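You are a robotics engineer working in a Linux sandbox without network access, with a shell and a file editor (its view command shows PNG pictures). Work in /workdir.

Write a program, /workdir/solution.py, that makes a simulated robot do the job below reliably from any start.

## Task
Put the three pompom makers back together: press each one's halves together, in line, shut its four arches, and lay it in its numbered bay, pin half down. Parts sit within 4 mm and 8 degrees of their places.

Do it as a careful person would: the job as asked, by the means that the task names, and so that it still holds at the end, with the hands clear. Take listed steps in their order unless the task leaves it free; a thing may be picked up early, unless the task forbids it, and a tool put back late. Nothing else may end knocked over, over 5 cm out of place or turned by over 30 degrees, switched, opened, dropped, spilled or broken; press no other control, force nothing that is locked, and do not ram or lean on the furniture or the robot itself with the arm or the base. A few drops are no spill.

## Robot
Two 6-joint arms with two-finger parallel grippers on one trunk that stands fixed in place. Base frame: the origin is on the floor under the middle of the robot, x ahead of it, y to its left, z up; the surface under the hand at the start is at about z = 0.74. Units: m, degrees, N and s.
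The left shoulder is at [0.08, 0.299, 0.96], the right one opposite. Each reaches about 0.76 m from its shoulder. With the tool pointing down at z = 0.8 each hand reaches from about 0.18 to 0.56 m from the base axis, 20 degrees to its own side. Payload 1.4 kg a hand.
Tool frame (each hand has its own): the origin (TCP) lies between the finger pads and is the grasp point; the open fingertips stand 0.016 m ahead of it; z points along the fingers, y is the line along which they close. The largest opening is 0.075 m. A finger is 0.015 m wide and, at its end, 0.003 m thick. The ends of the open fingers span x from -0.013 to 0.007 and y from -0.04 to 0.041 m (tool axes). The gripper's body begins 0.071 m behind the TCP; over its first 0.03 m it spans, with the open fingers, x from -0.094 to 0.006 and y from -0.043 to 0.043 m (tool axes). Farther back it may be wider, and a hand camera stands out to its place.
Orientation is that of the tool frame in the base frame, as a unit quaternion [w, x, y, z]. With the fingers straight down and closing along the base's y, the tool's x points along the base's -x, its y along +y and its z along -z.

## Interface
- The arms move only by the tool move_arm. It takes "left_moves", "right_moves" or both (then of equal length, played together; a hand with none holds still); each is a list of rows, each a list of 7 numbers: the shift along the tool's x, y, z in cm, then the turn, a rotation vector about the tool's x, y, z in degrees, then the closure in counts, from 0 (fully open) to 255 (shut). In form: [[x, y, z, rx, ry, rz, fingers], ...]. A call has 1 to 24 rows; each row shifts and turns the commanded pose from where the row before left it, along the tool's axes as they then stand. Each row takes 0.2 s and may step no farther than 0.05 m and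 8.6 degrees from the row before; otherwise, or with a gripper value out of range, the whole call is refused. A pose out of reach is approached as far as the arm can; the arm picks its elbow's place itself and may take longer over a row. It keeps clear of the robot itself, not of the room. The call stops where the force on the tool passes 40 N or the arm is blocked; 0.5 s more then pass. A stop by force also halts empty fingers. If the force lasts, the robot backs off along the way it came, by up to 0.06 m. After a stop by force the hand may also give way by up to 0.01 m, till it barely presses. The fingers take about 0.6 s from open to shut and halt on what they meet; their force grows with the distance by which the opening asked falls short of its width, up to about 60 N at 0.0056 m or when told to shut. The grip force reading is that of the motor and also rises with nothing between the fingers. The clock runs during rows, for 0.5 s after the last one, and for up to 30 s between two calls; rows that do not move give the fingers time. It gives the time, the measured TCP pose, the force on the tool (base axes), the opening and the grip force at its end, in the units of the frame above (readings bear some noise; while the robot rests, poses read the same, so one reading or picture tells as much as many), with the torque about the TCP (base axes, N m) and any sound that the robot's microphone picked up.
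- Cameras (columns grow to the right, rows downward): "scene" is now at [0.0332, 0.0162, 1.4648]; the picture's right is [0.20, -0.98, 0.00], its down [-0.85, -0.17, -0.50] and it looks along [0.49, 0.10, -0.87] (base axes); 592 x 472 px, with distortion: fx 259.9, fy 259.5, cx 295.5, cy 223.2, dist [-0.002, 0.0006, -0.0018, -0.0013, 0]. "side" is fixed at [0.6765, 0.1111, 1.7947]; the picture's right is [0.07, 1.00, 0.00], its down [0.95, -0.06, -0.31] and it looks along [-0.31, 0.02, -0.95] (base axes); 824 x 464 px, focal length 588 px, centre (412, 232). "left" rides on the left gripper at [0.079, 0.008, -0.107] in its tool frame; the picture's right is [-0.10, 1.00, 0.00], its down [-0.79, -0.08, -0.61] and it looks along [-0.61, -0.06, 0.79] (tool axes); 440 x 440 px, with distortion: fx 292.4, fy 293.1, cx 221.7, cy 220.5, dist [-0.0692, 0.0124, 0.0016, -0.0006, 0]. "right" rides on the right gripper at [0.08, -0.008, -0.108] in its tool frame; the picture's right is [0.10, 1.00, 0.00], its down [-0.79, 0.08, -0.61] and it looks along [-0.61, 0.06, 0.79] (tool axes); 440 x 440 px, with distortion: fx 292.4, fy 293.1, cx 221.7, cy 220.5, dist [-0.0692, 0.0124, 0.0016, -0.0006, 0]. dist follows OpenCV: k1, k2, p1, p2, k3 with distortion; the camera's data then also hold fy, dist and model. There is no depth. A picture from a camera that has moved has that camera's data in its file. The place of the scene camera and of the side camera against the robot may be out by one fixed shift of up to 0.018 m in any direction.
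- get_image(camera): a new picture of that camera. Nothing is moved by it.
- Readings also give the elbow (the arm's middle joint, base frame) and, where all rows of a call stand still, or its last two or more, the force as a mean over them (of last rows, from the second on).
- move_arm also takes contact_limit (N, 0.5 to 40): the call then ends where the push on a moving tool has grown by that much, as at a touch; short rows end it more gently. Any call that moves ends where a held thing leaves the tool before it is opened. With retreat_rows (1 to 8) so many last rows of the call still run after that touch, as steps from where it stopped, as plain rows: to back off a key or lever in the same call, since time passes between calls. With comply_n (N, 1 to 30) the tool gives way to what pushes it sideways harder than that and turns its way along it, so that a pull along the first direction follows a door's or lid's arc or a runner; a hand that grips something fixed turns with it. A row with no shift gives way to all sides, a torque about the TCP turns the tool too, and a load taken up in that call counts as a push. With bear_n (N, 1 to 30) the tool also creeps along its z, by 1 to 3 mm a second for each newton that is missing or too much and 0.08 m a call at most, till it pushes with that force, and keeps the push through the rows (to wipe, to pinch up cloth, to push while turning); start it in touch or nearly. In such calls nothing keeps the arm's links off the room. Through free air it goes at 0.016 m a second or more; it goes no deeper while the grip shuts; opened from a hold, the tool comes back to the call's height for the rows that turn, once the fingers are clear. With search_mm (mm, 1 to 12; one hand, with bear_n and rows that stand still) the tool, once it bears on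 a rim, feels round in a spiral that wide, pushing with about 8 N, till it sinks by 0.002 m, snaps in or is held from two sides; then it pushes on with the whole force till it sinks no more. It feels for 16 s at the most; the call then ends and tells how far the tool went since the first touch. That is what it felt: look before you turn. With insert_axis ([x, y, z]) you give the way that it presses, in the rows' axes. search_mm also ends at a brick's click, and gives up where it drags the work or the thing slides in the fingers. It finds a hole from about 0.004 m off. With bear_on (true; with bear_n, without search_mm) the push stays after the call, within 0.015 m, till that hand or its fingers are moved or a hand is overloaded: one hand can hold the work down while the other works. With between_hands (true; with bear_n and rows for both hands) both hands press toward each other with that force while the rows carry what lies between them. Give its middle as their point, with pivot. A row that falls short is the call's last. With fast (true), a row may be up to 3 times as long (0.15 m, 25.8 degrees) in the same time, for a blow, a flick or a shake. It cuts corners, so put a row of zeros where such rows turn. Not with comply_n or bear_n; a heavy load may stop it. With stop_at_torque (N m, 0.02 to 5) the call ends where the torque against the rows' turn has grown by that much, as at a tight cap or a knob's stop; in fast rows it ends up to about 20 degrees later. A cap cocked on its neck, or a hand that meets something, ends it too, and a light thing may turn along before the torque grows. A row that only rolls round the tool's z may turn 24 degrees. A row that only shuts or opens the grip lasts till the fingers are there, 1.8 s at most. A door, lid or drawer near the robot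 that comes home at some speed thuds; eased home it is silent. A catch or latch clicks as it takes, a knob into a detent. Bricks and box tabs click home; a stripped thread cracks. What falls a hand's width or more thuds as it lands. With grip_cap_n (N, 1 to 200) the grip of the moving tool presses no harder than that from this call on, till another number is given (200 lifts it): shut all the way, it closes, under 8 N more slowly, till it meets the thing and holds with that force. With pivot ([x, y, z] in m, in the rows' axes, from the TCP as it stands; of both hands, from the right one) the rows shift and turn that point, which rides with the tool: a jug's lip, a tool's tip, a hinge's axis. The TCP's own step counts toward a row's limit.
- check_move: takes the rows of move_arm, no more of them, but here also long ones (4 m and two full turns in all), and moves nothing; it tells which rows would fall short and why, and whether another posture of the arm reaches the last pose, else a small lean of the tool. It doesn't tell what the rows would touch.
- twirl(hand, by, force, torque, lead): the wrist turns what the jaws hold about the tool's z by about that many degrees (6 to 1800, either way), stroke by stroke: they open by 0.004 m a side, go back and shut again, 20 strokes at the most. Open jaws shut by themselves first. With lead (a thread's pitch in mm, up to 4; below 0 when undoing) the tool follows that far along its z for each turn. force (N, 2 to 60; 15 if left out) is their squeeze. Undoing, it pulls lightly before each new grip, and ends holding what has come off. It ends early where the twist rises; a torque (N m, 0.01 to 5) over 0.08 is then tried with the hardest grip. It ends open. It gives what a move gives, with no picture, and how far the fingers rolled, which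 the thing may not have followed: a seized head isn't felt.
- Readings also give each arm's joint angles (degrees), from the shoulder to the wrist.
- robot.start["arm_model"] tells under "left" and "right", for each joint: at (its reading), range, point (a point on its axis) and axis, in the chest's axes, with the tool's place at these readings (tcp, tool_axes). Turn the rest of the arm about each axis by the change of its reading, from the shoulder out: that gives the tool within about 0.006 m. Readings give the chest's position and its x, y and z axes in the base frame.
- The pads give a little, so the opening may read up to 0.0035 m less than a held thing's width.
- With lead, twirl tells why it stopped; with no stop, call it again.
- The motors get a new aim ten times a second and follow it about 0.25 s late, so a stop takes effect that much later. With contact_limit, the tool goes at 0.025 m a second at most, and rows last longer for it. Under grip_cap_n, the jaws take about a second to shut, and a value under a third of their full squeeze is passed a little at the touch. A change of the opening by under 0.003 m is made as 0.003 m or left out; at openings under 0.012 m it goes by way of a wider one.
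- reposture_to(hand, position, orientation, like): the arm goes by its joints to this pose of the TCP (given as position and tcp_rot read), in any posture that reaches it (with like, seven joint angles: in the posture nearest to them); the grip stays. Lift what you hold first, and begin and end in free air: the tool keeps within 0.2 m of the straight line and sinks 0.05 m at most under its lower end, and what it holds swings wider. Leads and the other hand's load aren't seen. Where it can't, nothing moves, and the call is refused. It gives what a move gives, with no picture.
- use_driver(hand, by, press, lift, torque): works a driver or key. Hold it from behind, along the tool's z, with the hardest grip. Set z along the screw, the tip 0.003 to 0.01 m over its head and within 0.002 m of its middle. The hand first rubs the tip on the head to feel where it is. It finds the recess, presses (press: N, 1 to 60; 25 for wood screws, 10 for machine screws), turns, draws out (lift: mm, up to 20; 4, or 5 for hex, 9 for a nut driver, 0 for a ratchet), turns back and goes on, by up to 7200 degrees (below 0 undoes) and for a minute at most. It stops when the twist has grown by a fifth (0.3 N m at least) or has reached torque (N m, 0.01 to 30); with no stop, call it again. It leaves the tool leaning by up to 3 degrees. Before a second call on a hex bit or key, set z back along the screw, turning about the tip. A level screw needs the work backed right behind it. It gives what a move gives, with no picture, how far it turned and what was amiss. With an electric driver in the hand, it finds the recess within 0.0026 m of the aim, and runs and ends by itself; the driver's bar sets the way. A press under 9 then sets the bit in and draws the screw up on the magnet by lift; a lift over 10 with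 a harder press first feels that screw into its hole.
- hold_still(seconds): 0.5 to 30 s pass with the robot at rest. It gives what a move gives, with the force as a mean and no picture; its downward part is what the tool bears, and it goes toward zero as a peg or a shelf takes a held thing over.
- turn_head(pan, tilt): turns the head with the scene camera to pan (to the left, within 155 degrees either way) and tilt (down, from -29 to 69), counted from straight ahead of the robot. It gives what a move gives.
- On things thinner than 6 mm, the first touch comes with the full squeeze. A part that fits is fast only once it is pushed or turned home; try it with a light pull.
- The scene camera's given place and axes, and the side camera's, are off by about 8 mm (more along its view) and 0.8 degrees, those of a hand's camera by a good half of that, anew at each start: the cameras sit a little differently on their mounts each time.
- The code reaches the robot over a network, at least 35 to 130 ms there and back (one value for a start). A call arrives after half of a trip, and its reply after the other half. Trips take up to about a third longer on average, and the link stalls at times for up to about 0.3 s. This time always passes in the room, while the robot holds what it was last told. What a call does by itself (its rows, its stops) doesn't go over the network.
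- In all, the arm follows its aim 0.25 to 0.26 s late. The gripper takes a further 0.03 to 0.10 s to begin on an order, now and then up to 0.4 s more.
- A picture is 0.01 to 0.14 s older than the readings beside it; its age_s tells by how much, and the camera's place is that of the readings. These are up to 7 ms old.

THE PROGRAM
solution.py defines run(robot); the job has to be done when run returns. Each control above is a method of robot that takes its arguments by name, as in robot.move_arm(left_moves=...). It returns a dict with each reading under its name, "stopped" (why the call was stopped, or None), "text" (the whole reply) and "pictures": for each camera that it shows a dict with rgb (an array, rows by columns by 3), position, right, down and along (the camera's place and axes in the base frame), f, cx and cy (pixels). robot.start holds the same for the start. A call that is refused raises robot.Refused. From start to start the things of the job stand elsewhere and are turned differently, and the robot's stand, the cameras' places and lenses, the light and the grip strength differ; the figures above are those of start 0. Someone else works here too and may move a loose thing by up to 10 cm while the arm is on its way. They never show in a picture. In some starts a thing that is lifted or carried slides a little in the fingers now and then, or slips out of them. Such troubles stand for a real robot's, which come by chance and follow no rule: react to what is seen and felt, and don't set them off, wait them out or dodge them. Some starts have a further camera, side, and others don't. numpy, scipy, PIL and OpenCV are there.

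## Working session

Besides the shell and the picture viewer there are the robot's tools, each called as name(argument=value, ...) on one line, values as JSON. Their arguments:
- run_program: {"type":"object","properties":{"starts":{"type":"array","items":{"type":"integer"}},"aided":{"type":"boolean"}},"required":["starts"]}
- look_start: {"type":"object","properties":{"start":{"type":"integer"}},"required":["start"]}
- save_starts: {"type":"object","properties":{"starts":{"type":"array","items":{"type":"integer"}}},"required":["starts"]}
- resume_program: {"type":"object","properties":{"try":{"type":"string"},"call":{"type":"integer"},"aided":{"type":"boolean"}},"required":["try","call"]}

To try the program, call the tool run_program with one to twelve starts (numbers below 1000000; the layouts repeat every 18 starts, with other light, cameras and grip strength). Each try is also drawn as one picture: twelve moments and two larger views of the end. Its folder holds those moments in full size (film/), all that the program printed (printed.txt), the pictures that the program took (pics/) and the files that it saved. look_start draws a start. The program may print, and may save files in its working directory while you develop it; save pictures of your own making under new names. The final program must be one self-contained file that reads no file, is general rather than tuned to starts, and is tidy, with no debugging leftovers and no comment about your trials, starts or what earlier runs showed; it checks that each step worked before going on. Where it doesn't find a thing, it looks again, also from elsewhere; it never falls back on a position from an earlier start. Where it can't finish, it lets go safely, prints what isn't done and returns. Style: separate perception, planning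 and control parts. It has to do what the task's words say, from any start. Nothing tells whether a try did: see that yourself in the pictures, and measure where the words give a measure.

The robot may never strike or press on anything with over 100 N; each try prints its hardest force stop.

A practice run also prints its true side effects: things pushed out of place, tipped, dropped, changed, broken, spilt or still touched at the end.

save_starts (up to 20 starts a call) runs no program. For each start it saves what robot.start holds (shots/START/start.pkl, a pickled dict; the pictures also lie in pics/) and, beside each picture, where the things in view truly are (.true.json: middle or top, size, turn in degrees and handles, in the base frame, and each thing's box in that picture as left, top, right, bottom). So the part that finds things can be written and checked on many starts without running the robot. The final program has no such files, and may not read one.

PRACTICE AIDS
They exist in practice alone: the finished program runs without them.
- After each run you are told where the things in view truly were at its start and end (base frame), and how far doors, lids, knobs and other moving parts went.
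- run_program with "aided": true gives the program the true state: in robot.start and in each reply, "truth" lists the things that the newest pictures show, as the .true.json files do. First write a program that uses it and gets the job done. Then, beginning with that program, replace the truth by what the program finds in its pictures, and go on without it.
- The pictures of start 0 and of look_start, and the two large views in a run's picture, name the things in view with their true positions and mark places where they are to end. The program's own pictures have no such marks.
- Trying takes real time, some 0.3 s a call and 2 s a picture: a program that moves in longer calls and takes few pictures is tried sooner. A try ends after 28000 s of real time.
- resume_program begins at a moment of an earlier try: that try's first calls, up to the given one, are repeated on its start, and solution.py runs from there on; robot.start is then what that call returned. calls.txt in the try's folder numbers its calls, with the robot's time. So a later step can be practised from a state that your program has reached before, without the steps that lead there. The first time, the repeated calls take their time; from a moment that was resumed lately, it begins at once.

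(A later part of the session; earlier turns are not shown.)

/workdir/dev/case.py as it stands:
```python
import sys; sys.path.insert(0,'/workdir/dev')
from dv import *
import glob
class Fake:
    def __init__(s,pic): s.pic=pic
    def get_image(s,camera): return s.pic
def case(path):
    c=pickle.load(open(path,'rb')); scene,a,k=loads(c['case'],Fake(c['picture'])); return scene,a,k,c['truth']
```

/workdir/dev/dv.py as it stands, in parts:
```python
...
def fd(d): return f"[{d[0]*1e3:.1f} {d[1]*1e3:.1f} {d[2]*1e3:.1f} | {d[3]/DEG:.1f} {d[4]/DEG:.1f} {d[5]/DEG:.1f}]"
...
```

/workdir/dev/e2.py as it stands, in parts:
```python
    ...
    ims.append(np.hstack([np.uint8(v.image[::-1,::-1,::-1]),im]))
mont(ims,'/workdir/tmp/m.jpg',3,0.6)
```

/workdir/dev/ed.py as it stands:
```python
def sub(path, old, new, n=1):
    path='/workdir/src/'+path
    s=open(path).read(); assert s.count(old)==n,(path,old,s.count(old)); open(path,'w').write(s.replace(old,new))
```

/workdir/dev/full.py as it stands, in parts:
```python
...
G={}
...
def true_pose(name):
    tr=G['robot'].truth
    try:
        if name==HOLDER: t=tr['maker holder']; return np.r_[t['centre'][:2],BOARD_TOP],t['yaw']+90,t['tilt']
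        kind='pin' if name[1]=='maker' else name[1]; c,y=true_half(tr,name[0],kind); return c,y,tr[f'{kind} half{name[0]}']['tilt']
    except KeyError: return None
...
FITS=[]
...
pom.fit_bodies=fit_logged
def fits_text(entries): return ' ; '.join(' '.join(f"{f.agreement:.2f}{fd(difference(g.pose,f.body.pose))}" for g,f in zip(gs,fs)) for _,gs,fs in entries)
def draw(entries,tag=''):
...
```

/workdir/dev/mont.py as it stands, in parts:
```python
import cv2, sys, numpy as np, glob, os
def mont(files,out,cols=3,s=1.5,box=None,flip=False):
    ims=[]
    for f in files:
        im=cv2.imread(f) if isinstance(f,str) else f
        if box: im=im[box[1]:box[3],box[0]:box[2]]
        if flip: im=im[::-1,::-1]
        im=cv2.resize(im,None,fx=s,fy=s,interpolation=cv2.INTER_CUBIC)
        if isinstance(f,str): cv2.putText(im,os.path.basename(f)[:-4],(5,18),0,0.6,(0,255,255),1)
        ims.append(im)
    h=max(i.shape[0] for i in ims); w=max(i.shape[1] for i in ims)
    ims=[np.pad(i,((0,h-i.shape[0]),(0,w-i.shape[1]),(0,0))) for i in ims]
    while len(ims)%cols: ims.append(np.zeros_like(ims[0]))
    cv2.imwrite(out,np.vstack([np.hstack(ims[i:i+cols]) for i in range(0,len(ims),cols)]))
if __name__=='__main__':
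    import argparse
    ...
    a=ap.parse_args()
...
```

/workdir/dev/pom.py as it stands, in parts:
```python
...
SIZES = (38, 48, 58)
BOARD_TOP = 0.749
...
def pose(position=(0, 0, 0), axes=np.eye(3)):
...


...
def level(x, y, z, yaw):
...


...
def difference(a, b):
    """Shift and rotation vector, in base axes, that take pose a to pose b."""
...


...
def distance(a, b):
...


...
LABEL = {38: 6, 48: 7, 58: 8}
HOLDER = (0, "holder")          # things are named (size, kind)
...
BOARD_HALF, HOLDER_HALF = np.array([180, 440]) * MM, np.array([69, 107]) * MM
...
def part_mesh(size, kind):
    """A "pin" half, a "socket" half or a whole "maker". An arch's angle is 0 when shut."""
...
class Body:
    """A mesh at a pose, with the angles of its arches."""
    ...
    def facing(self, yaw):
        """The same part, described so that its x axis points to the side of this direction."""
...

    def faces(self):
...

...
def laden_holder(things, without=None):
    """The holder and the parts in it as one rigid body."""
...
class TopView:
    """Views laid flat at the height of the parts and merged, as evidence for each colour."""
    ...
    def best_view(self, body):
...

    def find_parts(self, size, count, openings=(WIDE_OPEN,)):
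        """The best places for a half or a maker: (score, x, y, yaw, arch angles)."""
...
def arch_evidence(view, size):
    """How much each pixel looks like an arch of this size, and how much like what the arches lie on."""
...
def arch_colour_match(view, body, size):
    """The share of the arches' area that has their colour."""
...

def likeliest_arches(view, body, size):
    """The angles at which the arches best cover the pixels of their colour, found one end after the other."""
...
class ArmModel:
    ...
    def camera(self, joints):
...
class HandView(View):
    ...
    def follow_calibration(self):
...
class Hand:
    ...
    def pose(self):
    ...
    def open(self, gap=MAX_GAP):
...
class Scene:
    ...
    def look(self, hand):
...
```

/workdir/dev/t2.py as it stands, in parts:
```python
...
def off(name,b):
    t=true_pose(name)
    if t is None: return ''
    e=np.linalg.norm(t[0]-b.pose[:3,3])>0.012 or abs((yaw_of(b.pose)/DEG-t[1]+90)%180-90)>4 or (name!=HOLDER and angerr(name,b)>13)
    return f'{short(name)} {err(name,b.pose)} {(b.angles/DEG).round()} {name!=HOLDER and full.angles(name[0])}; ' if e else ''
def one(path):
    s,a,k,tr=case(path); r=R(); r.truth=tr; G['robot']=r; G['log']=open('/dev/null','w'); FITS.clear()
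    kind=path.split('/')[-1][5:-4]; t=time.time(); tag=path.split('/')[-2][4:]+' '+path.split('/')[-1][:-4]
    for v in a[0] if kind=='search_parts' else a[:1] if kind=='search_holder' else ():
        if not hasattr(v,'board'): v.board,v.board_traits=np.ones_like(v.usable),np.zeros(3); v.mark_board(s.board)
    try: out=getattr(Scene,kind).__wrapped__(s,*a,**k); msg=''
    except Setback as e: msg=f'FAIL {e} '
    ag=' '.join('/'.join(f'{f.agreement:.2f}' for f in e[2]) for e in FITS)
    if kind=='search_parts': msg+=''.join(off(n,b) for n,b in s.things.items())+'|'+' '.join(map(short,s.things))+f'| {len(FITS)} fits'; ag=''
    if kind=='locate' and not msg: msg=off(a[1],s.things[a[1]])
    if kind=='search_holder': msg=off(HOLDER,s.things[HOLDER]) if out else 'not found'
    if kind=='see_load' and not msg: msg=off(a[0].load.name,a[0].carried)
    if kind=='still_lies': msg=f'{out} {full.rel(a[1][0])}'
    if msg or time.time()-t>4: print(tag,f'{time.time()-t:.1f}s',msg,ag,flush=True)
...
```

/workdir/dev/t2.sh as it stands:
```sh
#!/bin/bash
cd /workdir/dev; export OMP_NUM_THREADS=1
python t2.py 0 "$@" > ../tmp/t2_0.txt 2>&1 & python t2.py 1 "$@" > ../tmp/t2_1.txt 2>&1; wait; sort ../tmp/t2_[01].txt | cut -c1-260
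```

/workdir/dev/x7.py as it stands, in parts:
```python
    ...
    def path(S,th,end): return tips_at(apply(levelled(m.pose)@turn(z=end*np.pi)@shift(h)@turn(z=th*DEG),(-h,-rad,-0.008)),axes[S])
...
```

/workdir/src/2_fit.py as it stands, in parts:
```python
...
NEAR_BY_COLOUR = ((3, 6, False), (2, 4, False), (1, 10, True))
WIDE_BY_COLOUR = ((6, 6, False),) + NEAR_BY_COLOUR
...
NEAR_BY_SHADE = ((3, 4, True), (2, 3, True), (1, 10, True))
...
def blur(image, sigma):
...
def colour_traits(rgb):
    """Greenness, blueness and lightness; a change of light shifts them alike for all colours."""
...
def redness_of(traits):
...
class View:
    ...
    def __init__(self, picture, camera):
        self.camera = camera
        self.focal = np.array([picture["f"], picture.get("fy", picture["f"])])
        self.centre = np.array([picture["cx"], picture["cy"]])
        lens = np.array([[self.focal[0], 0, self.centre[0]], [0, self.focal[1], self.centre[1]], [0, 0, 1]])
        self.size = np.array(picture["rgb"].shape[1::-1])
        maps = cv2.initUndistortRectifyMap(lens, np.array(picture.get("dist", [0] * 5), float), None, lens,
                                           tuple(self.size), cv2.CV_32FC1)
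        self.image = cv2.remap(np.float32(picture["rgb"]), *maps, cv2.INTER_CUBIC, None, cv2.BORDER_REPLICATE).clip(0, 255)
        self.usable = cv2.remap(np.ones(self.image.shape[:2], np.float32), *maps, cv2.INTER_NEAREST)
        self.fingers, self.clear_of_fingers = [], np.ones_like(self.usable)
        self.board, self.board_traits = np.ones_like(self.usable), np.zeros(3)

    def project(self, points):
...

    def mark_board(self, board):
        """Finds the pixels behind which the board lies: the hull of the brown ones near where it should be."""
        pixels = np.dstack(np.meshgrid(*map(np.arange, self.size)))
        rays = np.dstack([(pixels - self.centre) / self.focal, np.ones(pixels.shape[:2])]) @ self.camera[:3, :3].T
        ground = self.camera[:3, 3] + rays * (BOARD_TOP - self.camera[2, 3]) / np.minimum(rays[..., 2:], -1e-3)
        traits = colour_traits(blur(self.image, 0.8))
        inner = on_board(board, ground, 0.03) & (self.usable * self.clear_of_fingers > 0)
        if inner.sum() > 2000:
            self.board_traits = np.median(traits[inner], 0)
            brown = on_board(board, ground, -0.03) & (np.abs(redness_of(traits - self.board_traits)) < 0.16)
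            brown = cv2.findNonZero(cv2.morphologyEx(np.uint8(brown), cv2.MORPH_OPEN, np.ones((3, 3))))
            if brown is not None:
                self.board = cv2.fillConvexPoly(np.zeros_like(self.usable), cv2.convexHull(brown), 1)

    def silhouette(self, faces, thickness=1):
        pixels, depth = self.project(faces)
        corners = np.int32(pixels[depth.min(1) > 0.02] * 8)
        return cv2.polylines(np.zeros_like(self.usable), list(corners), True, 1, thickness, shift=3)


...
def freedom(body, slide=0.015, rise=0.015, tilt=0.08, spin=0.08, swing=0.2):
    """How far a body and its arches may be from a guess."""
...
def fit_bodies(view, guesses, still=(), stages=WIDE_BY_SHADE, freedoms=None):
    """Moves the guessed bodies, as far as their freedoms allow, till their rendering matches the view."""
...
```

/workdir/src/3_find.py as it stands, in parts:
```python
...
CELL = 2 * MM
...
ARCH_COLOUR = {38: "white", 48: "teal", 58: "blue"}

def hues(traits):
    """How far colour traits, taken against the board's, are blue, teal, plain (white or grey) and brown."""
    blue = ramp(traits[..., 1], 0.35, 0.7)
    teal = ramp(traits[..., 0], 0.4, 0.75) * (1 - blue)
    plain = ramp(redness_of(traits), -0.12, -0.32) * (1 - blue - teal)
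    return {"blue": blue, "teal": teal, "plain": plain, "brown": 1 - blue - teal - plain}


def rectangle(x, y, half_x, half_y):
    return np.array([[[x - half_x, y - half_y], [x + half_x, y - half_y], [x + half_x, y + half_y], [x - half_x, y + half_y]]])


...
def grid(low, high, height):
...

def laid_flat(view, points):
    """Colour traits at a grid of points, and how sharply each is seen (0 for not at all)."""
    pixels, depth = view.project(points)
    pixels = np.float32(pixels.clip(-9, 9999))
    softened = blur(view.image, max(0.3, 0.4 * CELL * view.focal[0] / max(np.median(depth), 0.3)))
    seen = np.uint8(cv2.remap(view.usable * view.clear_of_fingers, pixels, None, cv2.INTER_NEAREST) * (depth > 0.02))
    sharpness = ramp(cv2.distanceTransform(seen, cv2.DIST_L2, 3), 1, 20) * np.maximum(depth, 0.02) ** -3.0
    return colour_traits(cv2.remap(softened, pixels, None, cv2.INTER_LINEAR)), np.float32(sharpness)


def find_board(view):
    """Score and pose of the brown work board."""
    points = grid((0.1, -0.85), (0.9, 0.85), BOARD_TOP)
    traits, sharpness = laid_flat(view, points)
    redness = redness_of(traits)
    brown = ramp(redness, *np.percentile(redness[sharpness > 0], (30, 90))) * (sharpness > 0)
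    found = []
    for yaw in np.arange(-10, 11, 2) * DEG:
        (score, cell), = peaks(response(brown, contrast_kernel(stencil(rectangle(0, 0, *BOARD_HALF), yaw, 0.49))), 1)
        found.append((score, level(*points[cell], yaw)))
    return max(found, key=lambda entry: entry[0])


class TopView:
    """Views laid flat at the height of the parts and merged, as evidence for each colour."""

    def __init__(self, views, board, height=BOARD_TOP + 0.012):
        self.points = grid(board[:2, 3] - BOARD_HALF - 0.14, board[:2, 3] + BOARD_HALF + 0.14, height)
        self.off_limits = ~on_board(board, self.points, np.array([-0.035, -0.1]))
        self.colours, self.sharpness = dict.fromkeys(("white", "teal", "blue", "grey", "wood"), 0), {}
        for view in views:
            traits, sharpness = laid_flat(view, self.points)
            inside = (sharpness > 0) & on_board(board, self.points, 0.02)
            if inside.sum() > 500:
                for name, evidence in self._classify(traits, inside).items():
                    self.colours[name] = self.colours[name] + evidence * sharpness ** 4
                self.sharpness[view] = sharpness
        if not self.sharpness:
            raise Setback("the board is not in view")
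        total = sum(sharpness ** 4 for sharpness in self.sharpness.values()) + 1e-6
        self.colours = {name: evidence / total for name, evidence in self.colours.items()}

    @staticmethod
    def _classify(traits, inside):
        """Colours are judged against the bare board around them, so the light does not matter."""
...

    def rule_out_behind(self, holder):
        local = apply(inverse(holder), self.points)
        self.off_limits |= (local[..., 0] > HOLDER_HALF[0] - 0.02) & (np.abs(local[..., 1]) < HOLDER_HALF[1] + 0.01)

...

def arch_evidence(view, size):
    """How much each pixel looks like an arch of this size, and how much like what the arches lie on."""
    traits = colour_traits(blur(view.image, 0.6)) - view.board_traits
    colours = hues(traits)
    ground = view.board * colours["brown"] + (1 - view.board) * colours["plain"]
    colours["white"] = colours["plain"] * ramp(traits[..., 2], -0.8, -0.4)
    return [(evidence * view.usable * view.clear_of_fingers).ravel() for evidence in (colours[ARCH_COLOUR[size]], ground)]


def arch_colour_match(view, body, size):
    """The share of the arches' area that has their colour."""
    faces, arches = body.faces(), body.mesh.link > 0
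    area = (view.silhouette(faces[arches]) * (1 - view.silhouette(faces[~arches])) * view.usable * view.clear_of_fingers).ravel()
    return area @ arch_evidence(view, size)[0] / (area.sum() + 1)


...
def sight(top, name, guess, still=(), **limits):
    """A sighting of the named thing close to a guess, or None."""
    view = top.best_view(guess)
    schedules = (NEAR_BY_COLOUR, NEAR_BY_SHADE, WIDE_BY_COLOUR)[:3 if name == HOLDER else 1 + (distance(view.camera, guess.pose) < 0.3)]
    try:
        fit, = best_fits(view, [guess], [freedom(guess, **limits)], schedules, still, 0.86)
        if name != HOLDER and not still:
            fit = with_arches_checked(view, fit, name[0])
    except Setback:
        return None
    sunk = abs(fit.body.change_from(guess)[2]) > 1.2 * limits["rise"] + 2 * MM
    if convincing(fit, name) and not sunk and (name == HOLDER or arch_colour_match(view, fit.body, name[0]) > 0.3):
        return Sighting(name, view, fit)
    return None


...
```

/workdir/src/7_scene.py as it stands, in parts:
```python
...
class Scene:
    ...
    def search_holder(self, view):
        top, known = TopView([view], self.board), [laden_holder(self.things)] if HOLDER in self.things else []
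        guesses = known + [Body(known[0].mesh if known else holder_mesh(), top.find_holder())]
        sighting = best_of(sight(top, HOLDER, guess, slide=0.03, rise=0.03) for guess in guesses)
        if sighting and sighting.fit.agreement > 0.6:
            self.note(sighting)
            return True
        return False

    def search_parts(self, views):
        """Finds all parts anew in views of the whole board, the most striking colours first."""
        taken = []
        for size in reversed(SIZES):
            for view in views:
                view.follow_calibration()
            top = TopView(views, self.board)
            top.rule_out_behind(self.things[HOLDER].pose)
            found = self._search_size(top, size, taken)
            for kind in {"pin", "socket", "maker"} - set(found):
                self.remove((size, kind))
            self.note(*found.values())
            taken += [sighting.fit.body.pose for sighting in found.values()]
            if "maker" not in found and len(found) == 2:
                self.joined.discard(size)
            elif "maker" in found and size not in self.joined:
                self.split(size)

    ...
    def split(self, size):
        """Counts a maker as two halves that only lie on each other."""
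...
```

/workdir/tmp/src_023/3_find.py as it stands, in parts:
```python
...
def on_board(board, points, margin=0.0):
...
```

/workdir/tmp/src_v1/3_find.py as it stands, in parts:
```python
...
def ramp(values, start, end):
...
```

```bash
cd /workdir/dev; time ./t2.sh '023_*/c*_search_parts.pkl'
```

```text
start0 c020_search_parts 7.2s |H p58 s58 p48 s48 p38 s38| 12 fits 
start0 c159_search_parts 12.8s p38 err [13.18 -0.96  1.83] -5 tt0 [ 0. 16.] [11.2, 0.0, 3.5, 12.9]; |H p58 s58 p48 s48 p38| 30 fits 
start0 c176_search_parts 12.7s m38 err [ 93.45 487.17   8.25] -75 tt0 [12. 21. 15. 19.] [11.2, 0.0, 3.5, 12.9]; |H p58 s58 p48 s48 m38| 33 fits 
start0 c193_search_parts 8.7s |H p58 s58 p48 s48 m38| 21 fits 
start0 c290_search_parts 8.5s |H p58 s58 m48 m38| 17 fits 
start0 c314_search_parts 9.5s |H p58 s58 m48 m38| 18 fits 
start0 c337_search_parts 8.3s |H p58 s58 m48 m38| 17 fits 
start0 c511_search_parts 7.4s |H m48 m58 m38| 14 fits 
start0 c528_search_parts 8.7s |H m48 m58 m38| 14 fits 
start0 c545_search_parts 15.1s |H p38 m48 m58| 32 fits 
start0 c562_search_parts 11.9s |H m48 m58 m38| 26 fits 
start0 c613_search_parts 2.4s |H m48 m58 m38| 4 fits 
start0 c641_search_parts 2.4s |H m48 m58 m38| 4 fits 
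start0 c732_search_parts 13.6s s38 err [ 6.26 -1.73 -9.17] -6 tt0 [4. 1.] [0.0, 0.0, 0.0, 0.0]; |H m58 m48 s38| 34 fits 
start0 c841_search_parts 16.9s |H m58 m48| 41 fits 
start0 c886_search_parts 12.3s m38 err [ 7.22 -3.91 -7.29] -13 tt0 [169.  -2.   4.  -1.] [0.0, 0.0, 0.0, 0.0]; |H m58 m48 m38| 28 fits 
start0 c903_search_parts 14.8s s38 err [ 15.75   2.13 -18.74] -10 tt0 [172.  16.] [0.0, 0.0, 0.0, 0.0]; |H m58 m48 s38| 36 fits 
start0 c920_search_parts 12.2s s38 err [ 12.35  -2.52 -17.48] -10 tt0 [170.  10.] [0.0, 0.0, 0.0, 0.0]; p38 err [47.5  53.6  -1.45] 24 tt0 [ 12. 134.] [0.0, 0.0, 0.0, 0.0]; |H m58 m48 s38 p38| 31 fits 
start0 c937_search_parts 15.4s p38 err [15.13  9.71  6.93] -10 tt0 [175.  21.] [0.0, 0.0, 0.0, 0.0]; |H m58 m48 p38| 39 fits 
start0 c954_search_parts 14.0s |H m58 m48| 35 fits 
start0 c971_search_parts 18.0s m38 err [26.01 23.36 -7.3 ] 9 tt0 [145.  18.  74.  13.] [0.0, 0.0, 0.0, 0.0]; |H m58 m48 m38| 40 fits 
start0 c989_search_parts 12.0s s38 err [  6.67  -1.31 -17.02] 1 tt0 [7. 1.] [0.0, 0.0, 0.0, 0.0]; |H m58 m48 s38| 29 fits 
start101 c019_search_parts 13.1s s38 err [-0.97 -2.53 -0.18] -0 tt0 [171.  73.] [172.0, 168.0, 166.0, 171.0]; |H p58 s58 p48 s48 p38 s38| 34 fits 
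start101 c063_search_parts 4.4s |H p58 s58 p48 s48 s38 p38| 10 fits 
start101 c105_search_parts 2.4s |H p58 s58 p48 s48 p38 s38| 6 fits 
start101 c266_search_parts 2.3s |H p58 s58 s38 p38 m48| 5 fits 
start101 c396_search_parts 2.1s |H s38 p38 m48 m58| 4 fits 
start101 c583_search_parts 2.0s |H m48 m58 m38| 3 fits 
start104 c019_search_parts 5.8s p58 err [-8.88 10.68  0.51] 2 tt0 [168. 170.] ; p48 err [-21.76   6.06  -0.02] 3 tt0 [170. 169.] [170.0, 169.0, 168.0, 170.0]; s38 err [12.16  2.11 -2.18] 1 tt5 [166. 171.] [172.0, 168.0, 166.0, 171.0]; |H p58 s58 p48 s48 p38 s3
start104 c135_search_parts 2.1s H err [-10.36   6.33   1.41] 1 tt0 [] False; p58 err [-13.54   6.92   0.66] 1 tt0 [168. 170.] [168.0, 170.0, 170.0, 169.0]; p48 err [-15.11   7.06   0.99] 2 tt0 [170. 169.] [170.0, 169.0, 168.0, 170.0]; |H p58 s58 p48 s48 m38| 5
start104 c190_search_parts 2.0s H err [-10.97   6.56   1.26] 1 tt0 [] False; p58 err [-14.47   6.36   1.23] 1 tt0 [168. 170.] [168.0, 170.0, 170.0, 169.0]; p48 err [-16.57   7.18   1.19] 1 tt0 [170. 169.] [170.0, 169.0, 168.0, 170.0]; |H p58 s58 p48 s48 m38| 5
start104 c244_search_parts 2.1s H err [-11.22   6.64   1.22] 1 tt0 [] False; p58 err [-15.16   6.35   0.99] 1 tt0 [168. 170.] [168.0, 170.0, 170.0, 169.0]; p48 err [-17.01   7.07   0.58] 1 tt0 [170. 169.] [170.0, 169.0, 168.0, 170.0]; |H p58 s58 p48 s48 m38| 5
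start104 c272_search_parts 2.5s H err [-12.84   6.48   2.41] 1 tt0 [] False; p58 err [-14.22   5.61   1.23] 1 tt0 [168. 169.] [168.0, 170.0, 170.0, 169.0]; p48 err [-17.09   6.33   0.67] 2 tt0 [170. 169.] [170.0, 169.0, 168.0, 170.0]; |H p58 s58 p48 s48 m38| 5
start104 c332_search_parts 2.2s H err [-12.01   7.04   1.62] 1 tt0 [] False; p48 err [-15.8    7.28   0.25] 1 tt0 [170. 169.] [170.0, 169.0, 168.0, 170.0]; p58 err [-12.56   6.82   0.29] 1 tt0 [170. 168.] [168.0, 170.0, 169.9, 169.1]; |H p48 s48 m38 p58 s58| 5
start104 c401_search_parts 20.2s H err [-11.94   7.53   1.72] 1 tt0 [] False; p48 err [-16.57   6.89   0.44] 1 tt0 [170. 169.] [170.0, 169.0, 168.0, 170.0]; |H p48 s48 p58 s58| 50 fits 
start104 c560_search_parts 12.4s H err [-11.14   7.3    0.99] 0 tt0 [] False; m48 err [-15.22   9.12   2.99] 1 tt0 [ 0. -0. -0.  0.] [0.0, 0.0, 0.0, 0.0]; p58 err [-11.84   5.46   0.55] 0 tt0 [171. 171.] [169.5, 169.8, 173.4, 168.5]; s58 err [-12.17   5.46  -0
start104 c578_search_parts 11.6s H err [-11.54   7.4    1.2 ] 0 tt0 [] False; m48 err [-16.65   9.59   3.59] 1 tt0 [ 0.  0. -0.  0.] [0.0, 0.0, 0.0, 0.0]; p58 err [-12.2    5.63   0.43] 0 tt0 [171. 171.] [169.5, 169.8, 173.4, 168.5]; s58 err [-12.54   5.63  -0
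start104 c596_search_parts 18.6s m48 err [-14.19   8.25   1.55] 1 tt0 [-0.  1. -0.  0.] [0.0, 0.0, 0.0, 0.0]; p38 err [ 260.09 -201.34   -2.24] 73 tt0 [ 95. 170.] [0.0, 0.0, 0.0, 0.0]; p58 err [-11.27   5.98   0.37] 0 tt0 [171. 171.] [169.5, 169.8, 173.4, 168.
start104 c614_search_parts 20.3s H err [-11.91   7.65   1.09] 0 tt0 [] False; m48 err [-16.5    7.96   3.87] 0 tt0 [-1.  0. -0.  0.] [0.0, 0.0, 0.0, 0.0]; p58 err [-11.36   5.02   0.03] 0 tt0 [171. 172.] [169.5, 169.8, 173.4, 168.5]; s58 err [-11.7    5.02  -0
start104 c650_search_parts 19.0s H err [-12.18   7.81   1.34] 0 tt0 [] False; m48 err [-14.53  11.5    2.27] -1 tt0 [-0.  0. -0. -0.] [0.0, -0.0, -0.0, 0.0]; p58 err [-11.22   5.62  -0.22] -0 tt0 [171. 171.] [169.8, 169.8, 173.4, 168.5]; s58 err [-10.89   5.95
start104 c685_search_parts 22.4s H err [-11.67   7.94   0.66] 0 tt0 [] False; m48 err [-14.05   8.4    1.58] 0 tt0 [-0. -0.  0. -0.] [0.0, -0.0, -0.0, 0.0]; p58 err [-12.04   5.7   -0.58] -0 tt0 [171. 171.] [169.8, 169.8, 173.4, 168.5]; s58 err [-11.7    5.7  
start104 c707_search_parts 24.2s H err [-11.85   6.91   1.66] 0 tt0 [] False; m48 err [-14.3    9.49   2.32] 0 tt0 [-1.  1. -1. -0.] [0.0, -0.0, -0.0, 0.0]; p58 err [-14.09   5.62   1.09] 1 tt0 [168. 171.] [169.8, 169.8, 173.4, 168.5]; s58 err [-13.76   5.62  
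start104 c725_search_parts 21.0s H err [-13.29   7.28   2.28] 0 tt0 [] False; m48 err [-16.23   7.57   3.2 ] 0 tt0 [-0.  0. -0. -0.] [0.0, -0.0, -0.0, 0.0]; m38 err [ 291.95 -166.87   -0.95] 88 tt0 [172.  87. 166. 167.] [0.0, 0.0, 0.0, 0.0]; p58 err [-12.67   
start3 c020_search_parts 7.0s |H p58 s58 p48 s48 p38 s38| 12 fits 
start3 c063_search_parts 2.5s |H p58 s58 p48 s48 s38 p38| 6 fits 
start3 c082_search_parts 2.6s |H p58 s58 p48 s48 s38 p38| 6 fits 
start3 c253_search_parts 2.5s |H p58 s58 s38 p38 m48| 5 fits 
start3 c424_search_parts 2.4s |H s38 p38 m48 m58| 5 fits 
start3 c504_search_parts 2.4s |H s38 p38 m48 m58| 5 fits 
start3 c549_search_parts 2.5s |H s38 p38 m48 m58| 5 fits 
start3 c590_search_parts 2.3s |H s38 m48 m58 p38| 5 fits 
start3 c610_search_parts 2.4s |H s38 m48 m58 p38| 5 fits 
start3 c652_search_parts 2.3s |H s38 m58 p38 m48| 5 fits 
start3 c672_search_parts 2.4s |H s38 m58 p38 m48| 5 fits 
start3 c692_search_parts 2.4s |H s38 m58 p38 m48| 5 fits 
start3 c734_search_parts 2.4s |H s38 p38 m48 m58| 4 fits 
start3 c785_search_parts 2.1s |H s38 p38 m48 m58| 4 fits 
start3 c805_search_parts 2.2s |H s38 p38 m48 m58| 4 fits 
start3 c824_search_parts 2.2s |H s38 p38 m48 m58| 4 fits 
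start3 c843_search_parts 2.3s |H s38 p38 m48 m58| 4 fits 
start3 c874_search_parts 14.9s s38 err [323.36  -9.93 755.85] 23 tt1 [118. 172.] [172.0, 168.0, 128.0, 174.4]; |H s38 p38 m48 m58| 37 fits 
start3 c892_search_parts 12.6s |H p38 m48 m58| 36 fits 
start3 c910_search_parts 4.5s s38 err [180.19 891.08 751.06] 47 tt1 [169. -13.] [172.0, 168.0, 128.0, 174.4]; |H p38 m48 m58 s38| 9 fits 
start3 c927_search_parts 4.6s s38 err [448.81   1.63 751.1 ] 32 tt1 [  2. 168.] [172.0, 168.0, 128.0, 174.4]; |H p38 m48 m58 s38| 11 fits 
real	4m46.925s
user	8m53.398s
sys	0m2.884s
```

```bash
cd /workdir/dev; export OMP_NUM_THREADS=1; cat > e5.py <<'EOF'
from case import *
import full
from full import G, true_pose, FITS
from mont import mont
class R: n=0; last={}
ims=[]
def show(v,b,size):
    px,_=v.project(b.pose[:3,3]); e=np.subtract(*arch_evidence(v,size)).reshape(440,440)
    im=np.hstack([np.uint8(v.image[::-1,::-1,::-1]),cv2.applyColorMap(np.uint8((e+1)*127),cv2.COLORMAP_JET)[::-1,::-1]]); ims.append(im)
s,a,k,tr=case('/workdir/runs/023_start0/c109_locate.pkl'); v=s.look(a[0]); show(v,s.things[a[1]],38)
for r_,n in (('0',159),('0',732),('0',903),('104',401),('101',19)):
    s,a,k,tr=case(f'/workdir/runs/023_start{r_}/c{n:03d}_search_parts.pkl'); r=R(); r.truth=tr; G['robot']=r
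    for v in a[0]: v.board,v.board_traits=np.ones_like(v.usable),np.zeros(3); v.follow_calibration(); v.mark_board(s.board)
    name=(38,'maker') if r_!='101' else (38,'socket')
    c,y,_=true_pose(name); c=c+((-12*MM,7*MM,0) if r_=='104' else 0); b=Body(part_mesh(*name),level(*c,y*DEG),[0]*4 if r_!='101' else [WIDE_OPEN]*2)
    top=TopView(a[0],s.board); v=top.best_view(b); show(v,b,38)
    print(r_,n,'known',(38,'maker') in s.things and fd(difference(b.pose,s.things[name].facing(y*DEG).pose)),s.joined,[(round(f[0],2),round(float(np.hypot(f[1]-c[0],f[2]-c[1]))*1e3)) for f in top.find_parts(38,6,(0,WIDE_OPEN))])
    still=[laden_holder(s.things,name)] if n>700 else []
    for st in (NEAR_BY_COLOUR,NEAR_BY_SHADE):
        f,=pom.fit_bodies(v,[b],still,st,[freedom(b,0.01,0.008,0.05,swing=0.05)]); print('  ',f'{f.agreement:.2f}',fd(difference(b.pose,f.body.pose)),(f.body.angles/DEG).round(),(likeliest_arches(v,f.body,38)/DEG).round(),arch_colour_match(v,f.body,38))
mont(ims,'/workdir/tmp/m.jpg',2,0.95)
EOF
python e5.py
```

```text
0 159 known [1.4 -4.4 1.2 | 0.0 0.0 -4.3] {38} [(0.3, 457), (0.3, 181), (0.28, 194), (0.27, 486), (0.26, 275), (0.26, 294)]
   0.62 [2.8 -0.5 -0.2 | 1.0 -1.9 1.9] [ 7. -0.  2.  3.] [ 7. -0.  2.  3.] 0.30923158
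   0.58 [-0.1 -0.5 2.9 | 0.2 -2.0 1.7] [ 2. -0.  2.  3.] [ 2. -0.  2.  3.] 0.35296342
0 732 known False {48, 58, 38} [(0.32, 413), (0.28, 397), (0.28, 434), (0.27, 488), (0.26, 9), (0.25, 450)]
   0.87 [-7.5 3.6 5.2 | -0.2 -0.8 -2.4] [-4.  0. -0.  2.] [-4.  0. -0.  2.] 0.2397284
   0.86 [-6.7 3.4 4.5 | -0.0 -1.3 -3.0] [-4. -0.  0.  2.] [-4. -0.  0.  2.] 0.23838975
0 903 known False {48, 58, 38} [(0.27, 362), (0.26, 417), (0.26, 5), (0.26, 442), (0.26, 646), (0.26, 377)]
   0.86 [-3.3 3.7 2.2 | -1.7 -0.6 -1.4] [-3.  1.  0.  1.] [-3.  1.  0.  1.] 0.4377292
   0.85 [-4.0 4.3 2.9 | -1.6 -0.2 -1.1] [-3.  1.  0.  1.] [-3.  1.  0.  1.] 0.41890913
104 401 known False {38} [(0.26, 113), (0.26, 278), (0.25, 149), (0.25, 172), (0.24, 254), (0.24, 276)]
   0.48 [8.3 5.5 -7.7 | 7.6 2.0 -10.4] [ 0. -0. -1. -1.] [ 0. -0. -1. -1.] 0.46048626
   0.76 [2.6 -1.3 -0.5 | -0.5 -0.8 0.7] [-0.  0.  1.  0.] [-0.  0.  1.  0.] 0.5163289
101 19 known False set() [(0.44, 518), (0.43, 4), (0.4, 398), (0.26, 377), (0.26, 319), (0.26, 429)]
   0.65 [-15.3 -4.6 -24.8 | 4.0 1.4 2.9] [171. 161.] [80.  0.] 0.47975767
   0.88 [-0.9 -0.8 2.0 | -0.9 -0.9 -0.9] [167. 171.] [ 70. 171.] 0.8188546
```

View /workdir/tmp/m.jpg

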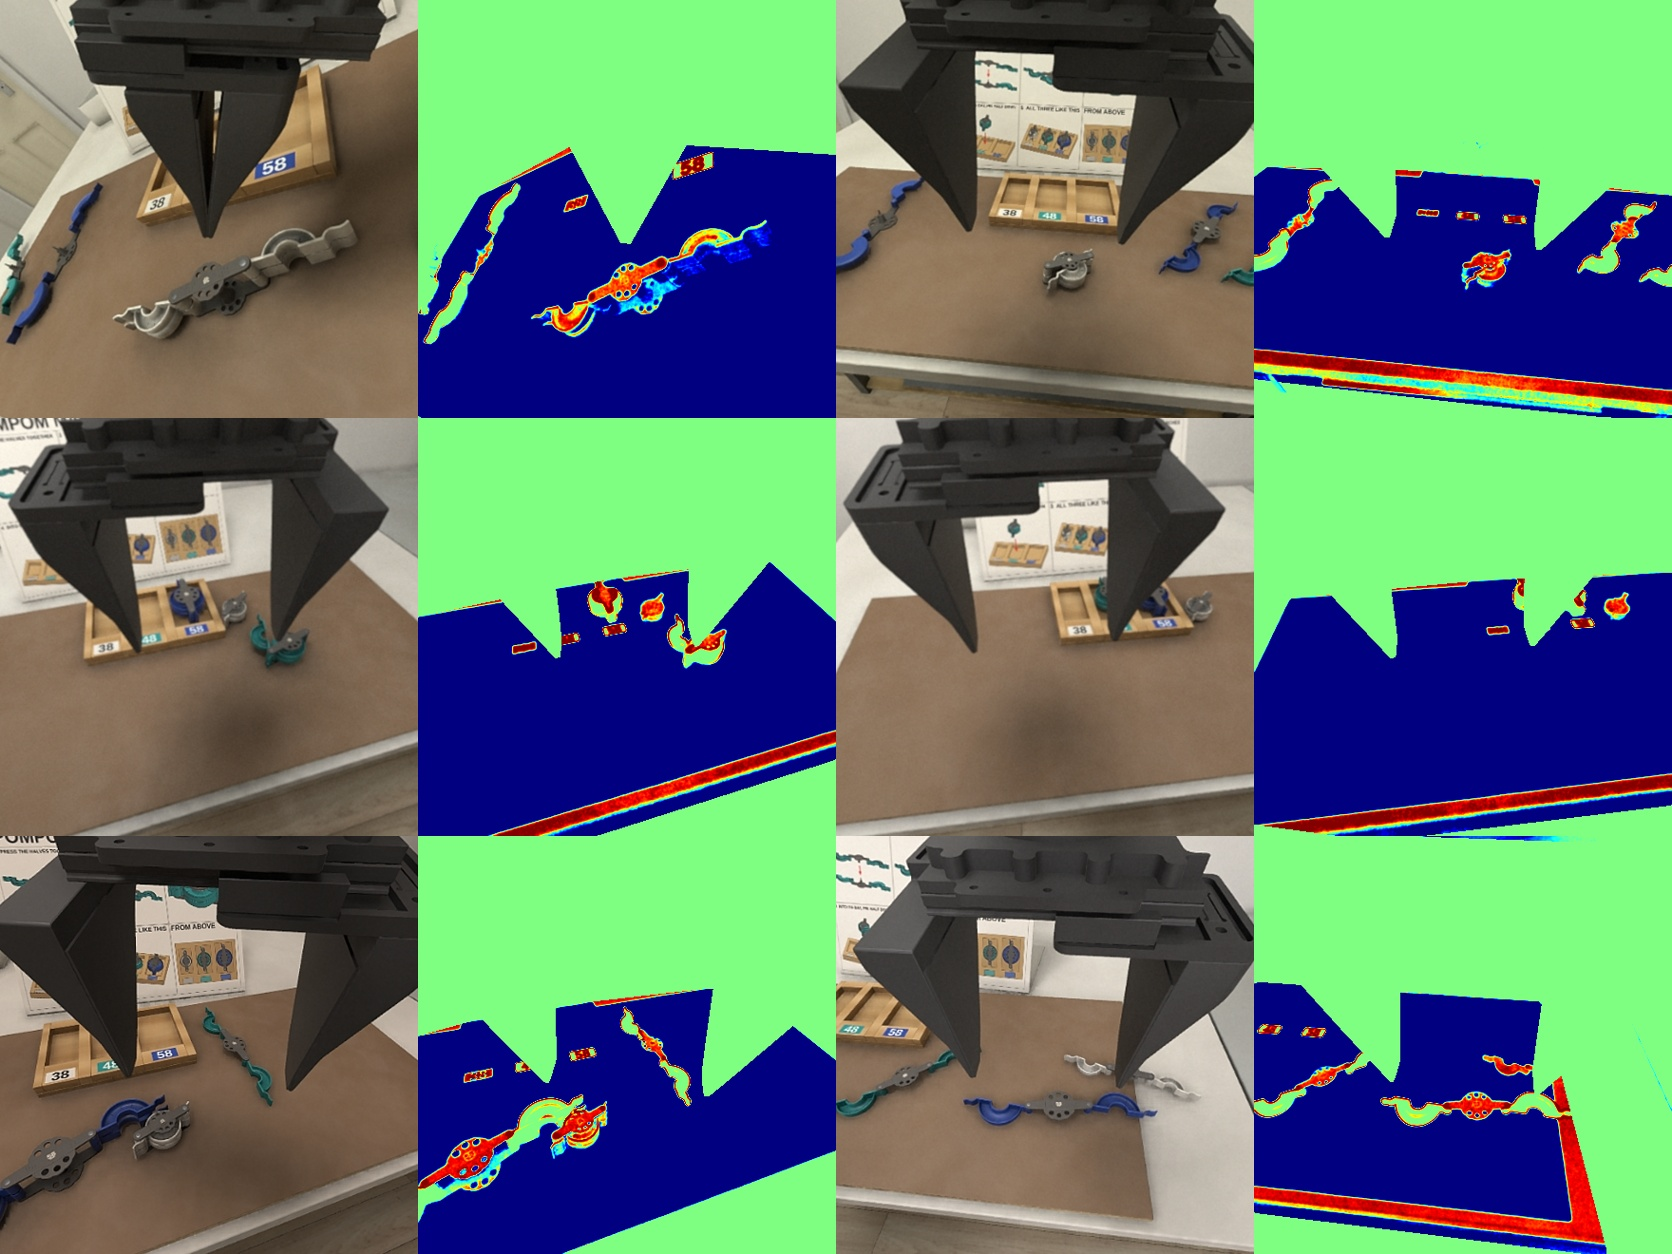

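```bash
cd /workdir/dev; export OMP_NUM_THREADS=1; cat > /tmp/p.py <<'EOF'
import sys; sys.path.insert(0,'/workdir/dev')
from ed import sub
s=open('/workdir/src/2_fit.py').read()
a=s.index('    def mark_board'); b=s.index('    def silhouette')
s=s[:a]+'''    def mark_board(self, board):
        """Finds the pixels behind which the board lies, and takes all colours against the bare board nearby."""
        pixels = np.dstack(np.meshgrid(*map(np.arange, self.size)))
        rays = np.dstack([(pixels - self.centre) / self.focal, np.ones(pixels.shape[:2])]) @ self.camera[:3, :3].T
        ground = self.camera[:3, 3] + rays * (BOARD_TOP - self.camera[2, 3]) / np.minimum(rays[..., 2:], -1e-3)
        inner = on_board(board, ground, 0.03) & (self.usable * self.clear_of_fingers > 0)
        if inner.sum() < 1000:
            return
        self.traits -= np.median(self.traits[inner], 0)
        brown = np.uint8(on_board(board, ground, -0.03) & (np.abs(redness_of(self.traits)) < 0.16))
        _, patches = cv2.connectedComponents(cv2.morphologyEx(brown, cv2.MORPH_OPEN, np.ones((3, 3))))
        brown = np.isin(patches, patches[inner]) & (patches > 0)
        if brown.any():
            self.board = cv2.fillConvexPoly(np.zeros_like(self.usable), cv2.convexHull(cv2.findNonZero(np.uint8(brown))), 1)
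            bare = np.float32(brown & (np.abs(self.traits) < (0.1, 0.08, 0.7)).all(2))
            self.traits -= blur(self.traits * bare[..., None], 20) / (blur(bare, 20) + 0.02)[..., None]

'''+s[b:]
open('/workdir/src/2_fit.py','w').write(s)
sub('2_fit.py','''self.board, self.board_traits = np.ones_like(self.usable), np.zeros(3)''','''self.board, self.traits = np.ones_like(self.usable), colour_traits(blur(self.image, 0.7))''')
s=open('/workdir/src/3_find.py').read()
a=s.index('def hues('); b=s.index('def rectangle')
s=s[:a]+'''def colours_in(view):
    """How far each pixel has each colour; off the board, white and grey tell nothing."""
    green, blue, light = np.moveaxis(view.traits, 2, 0)
    colours = {"blue": ramp(blue, 0.35, 0.7), "wood": ramp(blue, -0.05, -0.14)}
    colours["teal"] = ramp(green, 0.4, 0.75) * (1 - colours["blue"])
    dull = 1 - colours["blue"] - colours["teal"]
    plain = ramp(green + blue + 0.2 * light.clip(0), 0.1, 0.3) * dull * view.board
    return colours | {"white": plain * ramp(light, -0.05, 0.3), "grey": plain * ramp(light, 0.3, 0.05), "plain": plain,
                      "brown": ramp(green + blue + 0.2 * light.clip(0), 0.12, 0.05) * view.board, "table": dull * (1 - view.board)}


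'''+s[b:]
a=s.index('def laid_flat'); b=s.index('def find_board')
s=s[:a]+'''def laid_flat(view, layers, points):
    """Layers of the view at a grid of points, and how sharply each point is seen (0 for not at all)."""
    pixels, depth = view.project(points)
    pixels = np.float32(pixels.clip(-9, 9999))
    softening = max(0.3, 0.4 * CELL * view.focal[0] / max(np.median(depth), 0.3))
    seen = np.uint8(cv2.remap(view.usable * view.clear_of_fingers, pixels, None, cv2.INTER_NEAREST) * (depth > 0.02))
    sharpness = ramp(cv2.distanceTransform(seen, cv2.DIST_L2, 3), 1, 20) * np.maximum(depth, 0.02) ** -3.0
    return [cv2.remap(blur(layer, softening), pixels, None, cv2.INTER_LINEAR) for layer in layers], np.float32(sharpness)


'''+s[b:]
a=s.index('class TopView'); b=s.index('    def rule_out_behind')
s=s[:a]+'''class TopView:
    """Views laid flat at some height and merged, as evidence for each colour; known faces are left out."""

    def __init__(self, views, board, height, known=np.zeros((0, 3, 3))):
        self.points = grid(board[:2, 3] - BOARD_HALF - 0.14, board[:2, 3] + BOARD_HALF + 0.14, BOARD_TOP + height)
        self.off_limits = ~on_board(board, self.points, -0.035)
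        names, total, self.sharpness = ("white", "teal", "blue", "grey", "wood"), 0, {}
        for view in views:
            colours, unknown = colours_in(view), 1 - view.silhouette(known, 3)
            layers, self.sharpness[view] = laid_flat(view, [colours[name] * unknown for name in names], self.points)
            total = total + np.array(layers) * self.sharpness[view] ** 4
        self.colours = dict(zip(names, total / (sum(sharpness ** 4 for sharpness in self.sharpness.values()) + 1e-6)))

'''+s[b:]
a=s.index('def arch_evidence'); b=s.index('def arch_colour_match')
s=s[:a]+'''def arch_evidence(view, size):
    """How much each pixel looks like an arch of this size, and how much like what the arches lie on."""
    colours, colour = colours_in(view), ARCH_COLOUR[size]
    pair = (colours["plain"], colours["brown"]) if colour == "white" else (colours[colour], colours["brown"] + colours["table"])
    return [(evidence * view.usable * view.clear_of_fingers).ravel() for evidence in pair]


'''+s[b:]
open('/workdir/src/3_find.py','w').write(s)
sub('3_find.py','''    traits, sharpness = laid_flat(view, points)
    redness = redness_of(traits)
''','''    (redness,), sharpness = laid_flat(view, [redness_of(view.traits)], points)
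''')
sub('3_find.py','''(NEAR_BY_COLOUR, NEAR_BY_SHADE, WIDE_BY_COLOUR)[:3 if name == HOLDER else 1 + (distance(view.camera, guess.pose) < 0.3)]''','''[NEAR_BY_SHADE, NEAR_BY_COLOUR] + [WIDE_BY_COLOUR] * (name == HOLDER)''')
sub('7_scene.py','TopView([view], self.board)','TopView([view], self.board, 0.012)')
sub('7_scene.py','''        taken = []
        for size in reversed(SIZES):
            for view in views:
                view.follow_calibration()
            top = TopView(views, self.board)
''','''        holder = self.things[HOLDER]
        taken, known = [], holder.faces()[np.isin(holder.mesh.material, list(LABEL.values()))]
        for size in reversed(SIZES):
            for view in views:
                view.follow_calibration()
            top = TopView(views, self.board, 0.026 if size in self.joined else 0.012, known)
''')
sub('7_scene.py','''            taken += [sighting.fit.body.pose for sighting in found.values()]
''','''            taken += [sighting.fit.body.pose for sighting in found.values()]
            known = np.concatenate([known, *(sighting.fit.body.faces() for sighting in found.values())])
''')
EOF
python /tmp/p.py; python build.py; python - <<'EOF'
s=open('/workdir/dev/case.py').read()
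s=s.replace("return scene,a,k,c['truth']","""
    for v in a[0] if c['name']=='search_parts' else a[:1] if c['name']=='search_holder' else ():
        v.board,v.traits=np.ones_like(v.usable),colour_traits(blur(v.image,0.7)); v.mark_board(scene.board)
    return scene,a,k,c['truth']""").replace("picture'])); \n","picture']))\n")
open('/workdir/dev/case.py','w').write(s)
s=open('/workdir/dev/t2.py').read()
a=s.index("    for v in a[0] if kind"); b=s.index("    try: out=getattr"); s=s[:a]+s[b:]
s=s.replace(">0.012 or",">(0.025 if '104' in G['path'] else 0.012) or").replace("G['robot']=r;","G['robot']=r; G['path']=path.split('/')[-2];")
open('/workdir/dev/t2.py','w').write(s)
s=open('/workdir/dev/e5.py').read()
s=s.replace("v.board,v.board_traits=np.ones_like(v.usable),np.zeros(3); v.follow_calibration(); v.mark_board(s.board)","v.follow_calibration()").replace("TopView(a[0],s.board)","TopView(a[0],s.board,0.026 if r_!='101' else 0.012,np.concatenate([b_.faces() for n_,b_ in s.things.items() if n_[0]!=38]))").replace("if n>700 else []","if n>7000 else []")
open('/workdir/dev/e5.py','w').write(s)
EOF
python e5.py
```

```text
0 159 known [1.4 -4.4 1.2 | 0.0 0.0 -4.3] {38} [(0.31, 3), (0.23, 293), (0.22, 269), (0.19, 230), (0.19, 270), (0.18, 312)]
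   0.62 [2.8 -0.5 -0.2 | 1.0 -1.9 1.9] [ 7. -0.  2.  3.] [ 7. -0.  2.  3.] 0.3737323
   0.58 [-0.1 -0.5 2.9 | 0.2 -2.0 1.7] [ 2. -0.  2.  3.] [ 2. -0.  2.  3.] 0.43313006
0 732 known False {48, 58, 38} [(0.28, 7), (0.17, 18), (0.17, 74), (0.17, 97), (0.15, 113), (0.15, 70)]
   0.85 [-4.7 1.8 2.6 | -2.7 -1.1 -0.5] [-2.  0. -0.  1.] [-2.  0. -0.  1.] 0.35973287
   0.84 [-6.2 2.0 3.8 | -3.6 -0.6 0.6] [-1.  1. -0.  2.] [-1.  1. -0.  2.] 0.31845117
0 903 known False {48, 58, 38} [(0.27, 5), (0.22, 335), (0.2, 283), (0.17, 359), (0.17, 99), (0.17, 308)]
   0.78 [-1.8 2.1 0.8 | -2.6 -0.8 0.1] [-2.  1. -0.  1.] [ -2. 130.  -0.   1.] 0.5890998
   0.71 [-7.1 9.6 1.9 | -2.4 -2.6 -4.4] [-3. -1. -0.  2.] [ -3. 110.  -0.   2.] 0.47585163
104 401 known False {38} [(0.3, 0), (0.18, 328), (0.18, 288), (0.16, 312), (0.16, 304), (0.15, 347)]
   0.48 [8.3 5.5 -7.7 | 7.6 2.0 -10.4] [ 0. -0. -1. -1.] [ 0. -0. -1. -1.] 0.5210229
   0.76 [2.6 -1.3 -0.5 | -0.5 -0.8 0.7] [-0.  0.  1.  0.] [-0.  0.  1.  0.] 0.5506126
101 19 known False set() [(0.54, 518), (0.31, 1), (0.24, 105), (0.24, 60), (0.23, 519), (0.23, 635)]
   0.67 [-14.4 -4.3 -24.0 | 4.2 1.9 3.9] [168. 162.] [168.   0.] 0.021549769
   0.89 [-1.1 -0.7 2.2 | -1.0 -0.9 -0.9] [167. 171.] [167. 171.] 0.4151067
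```

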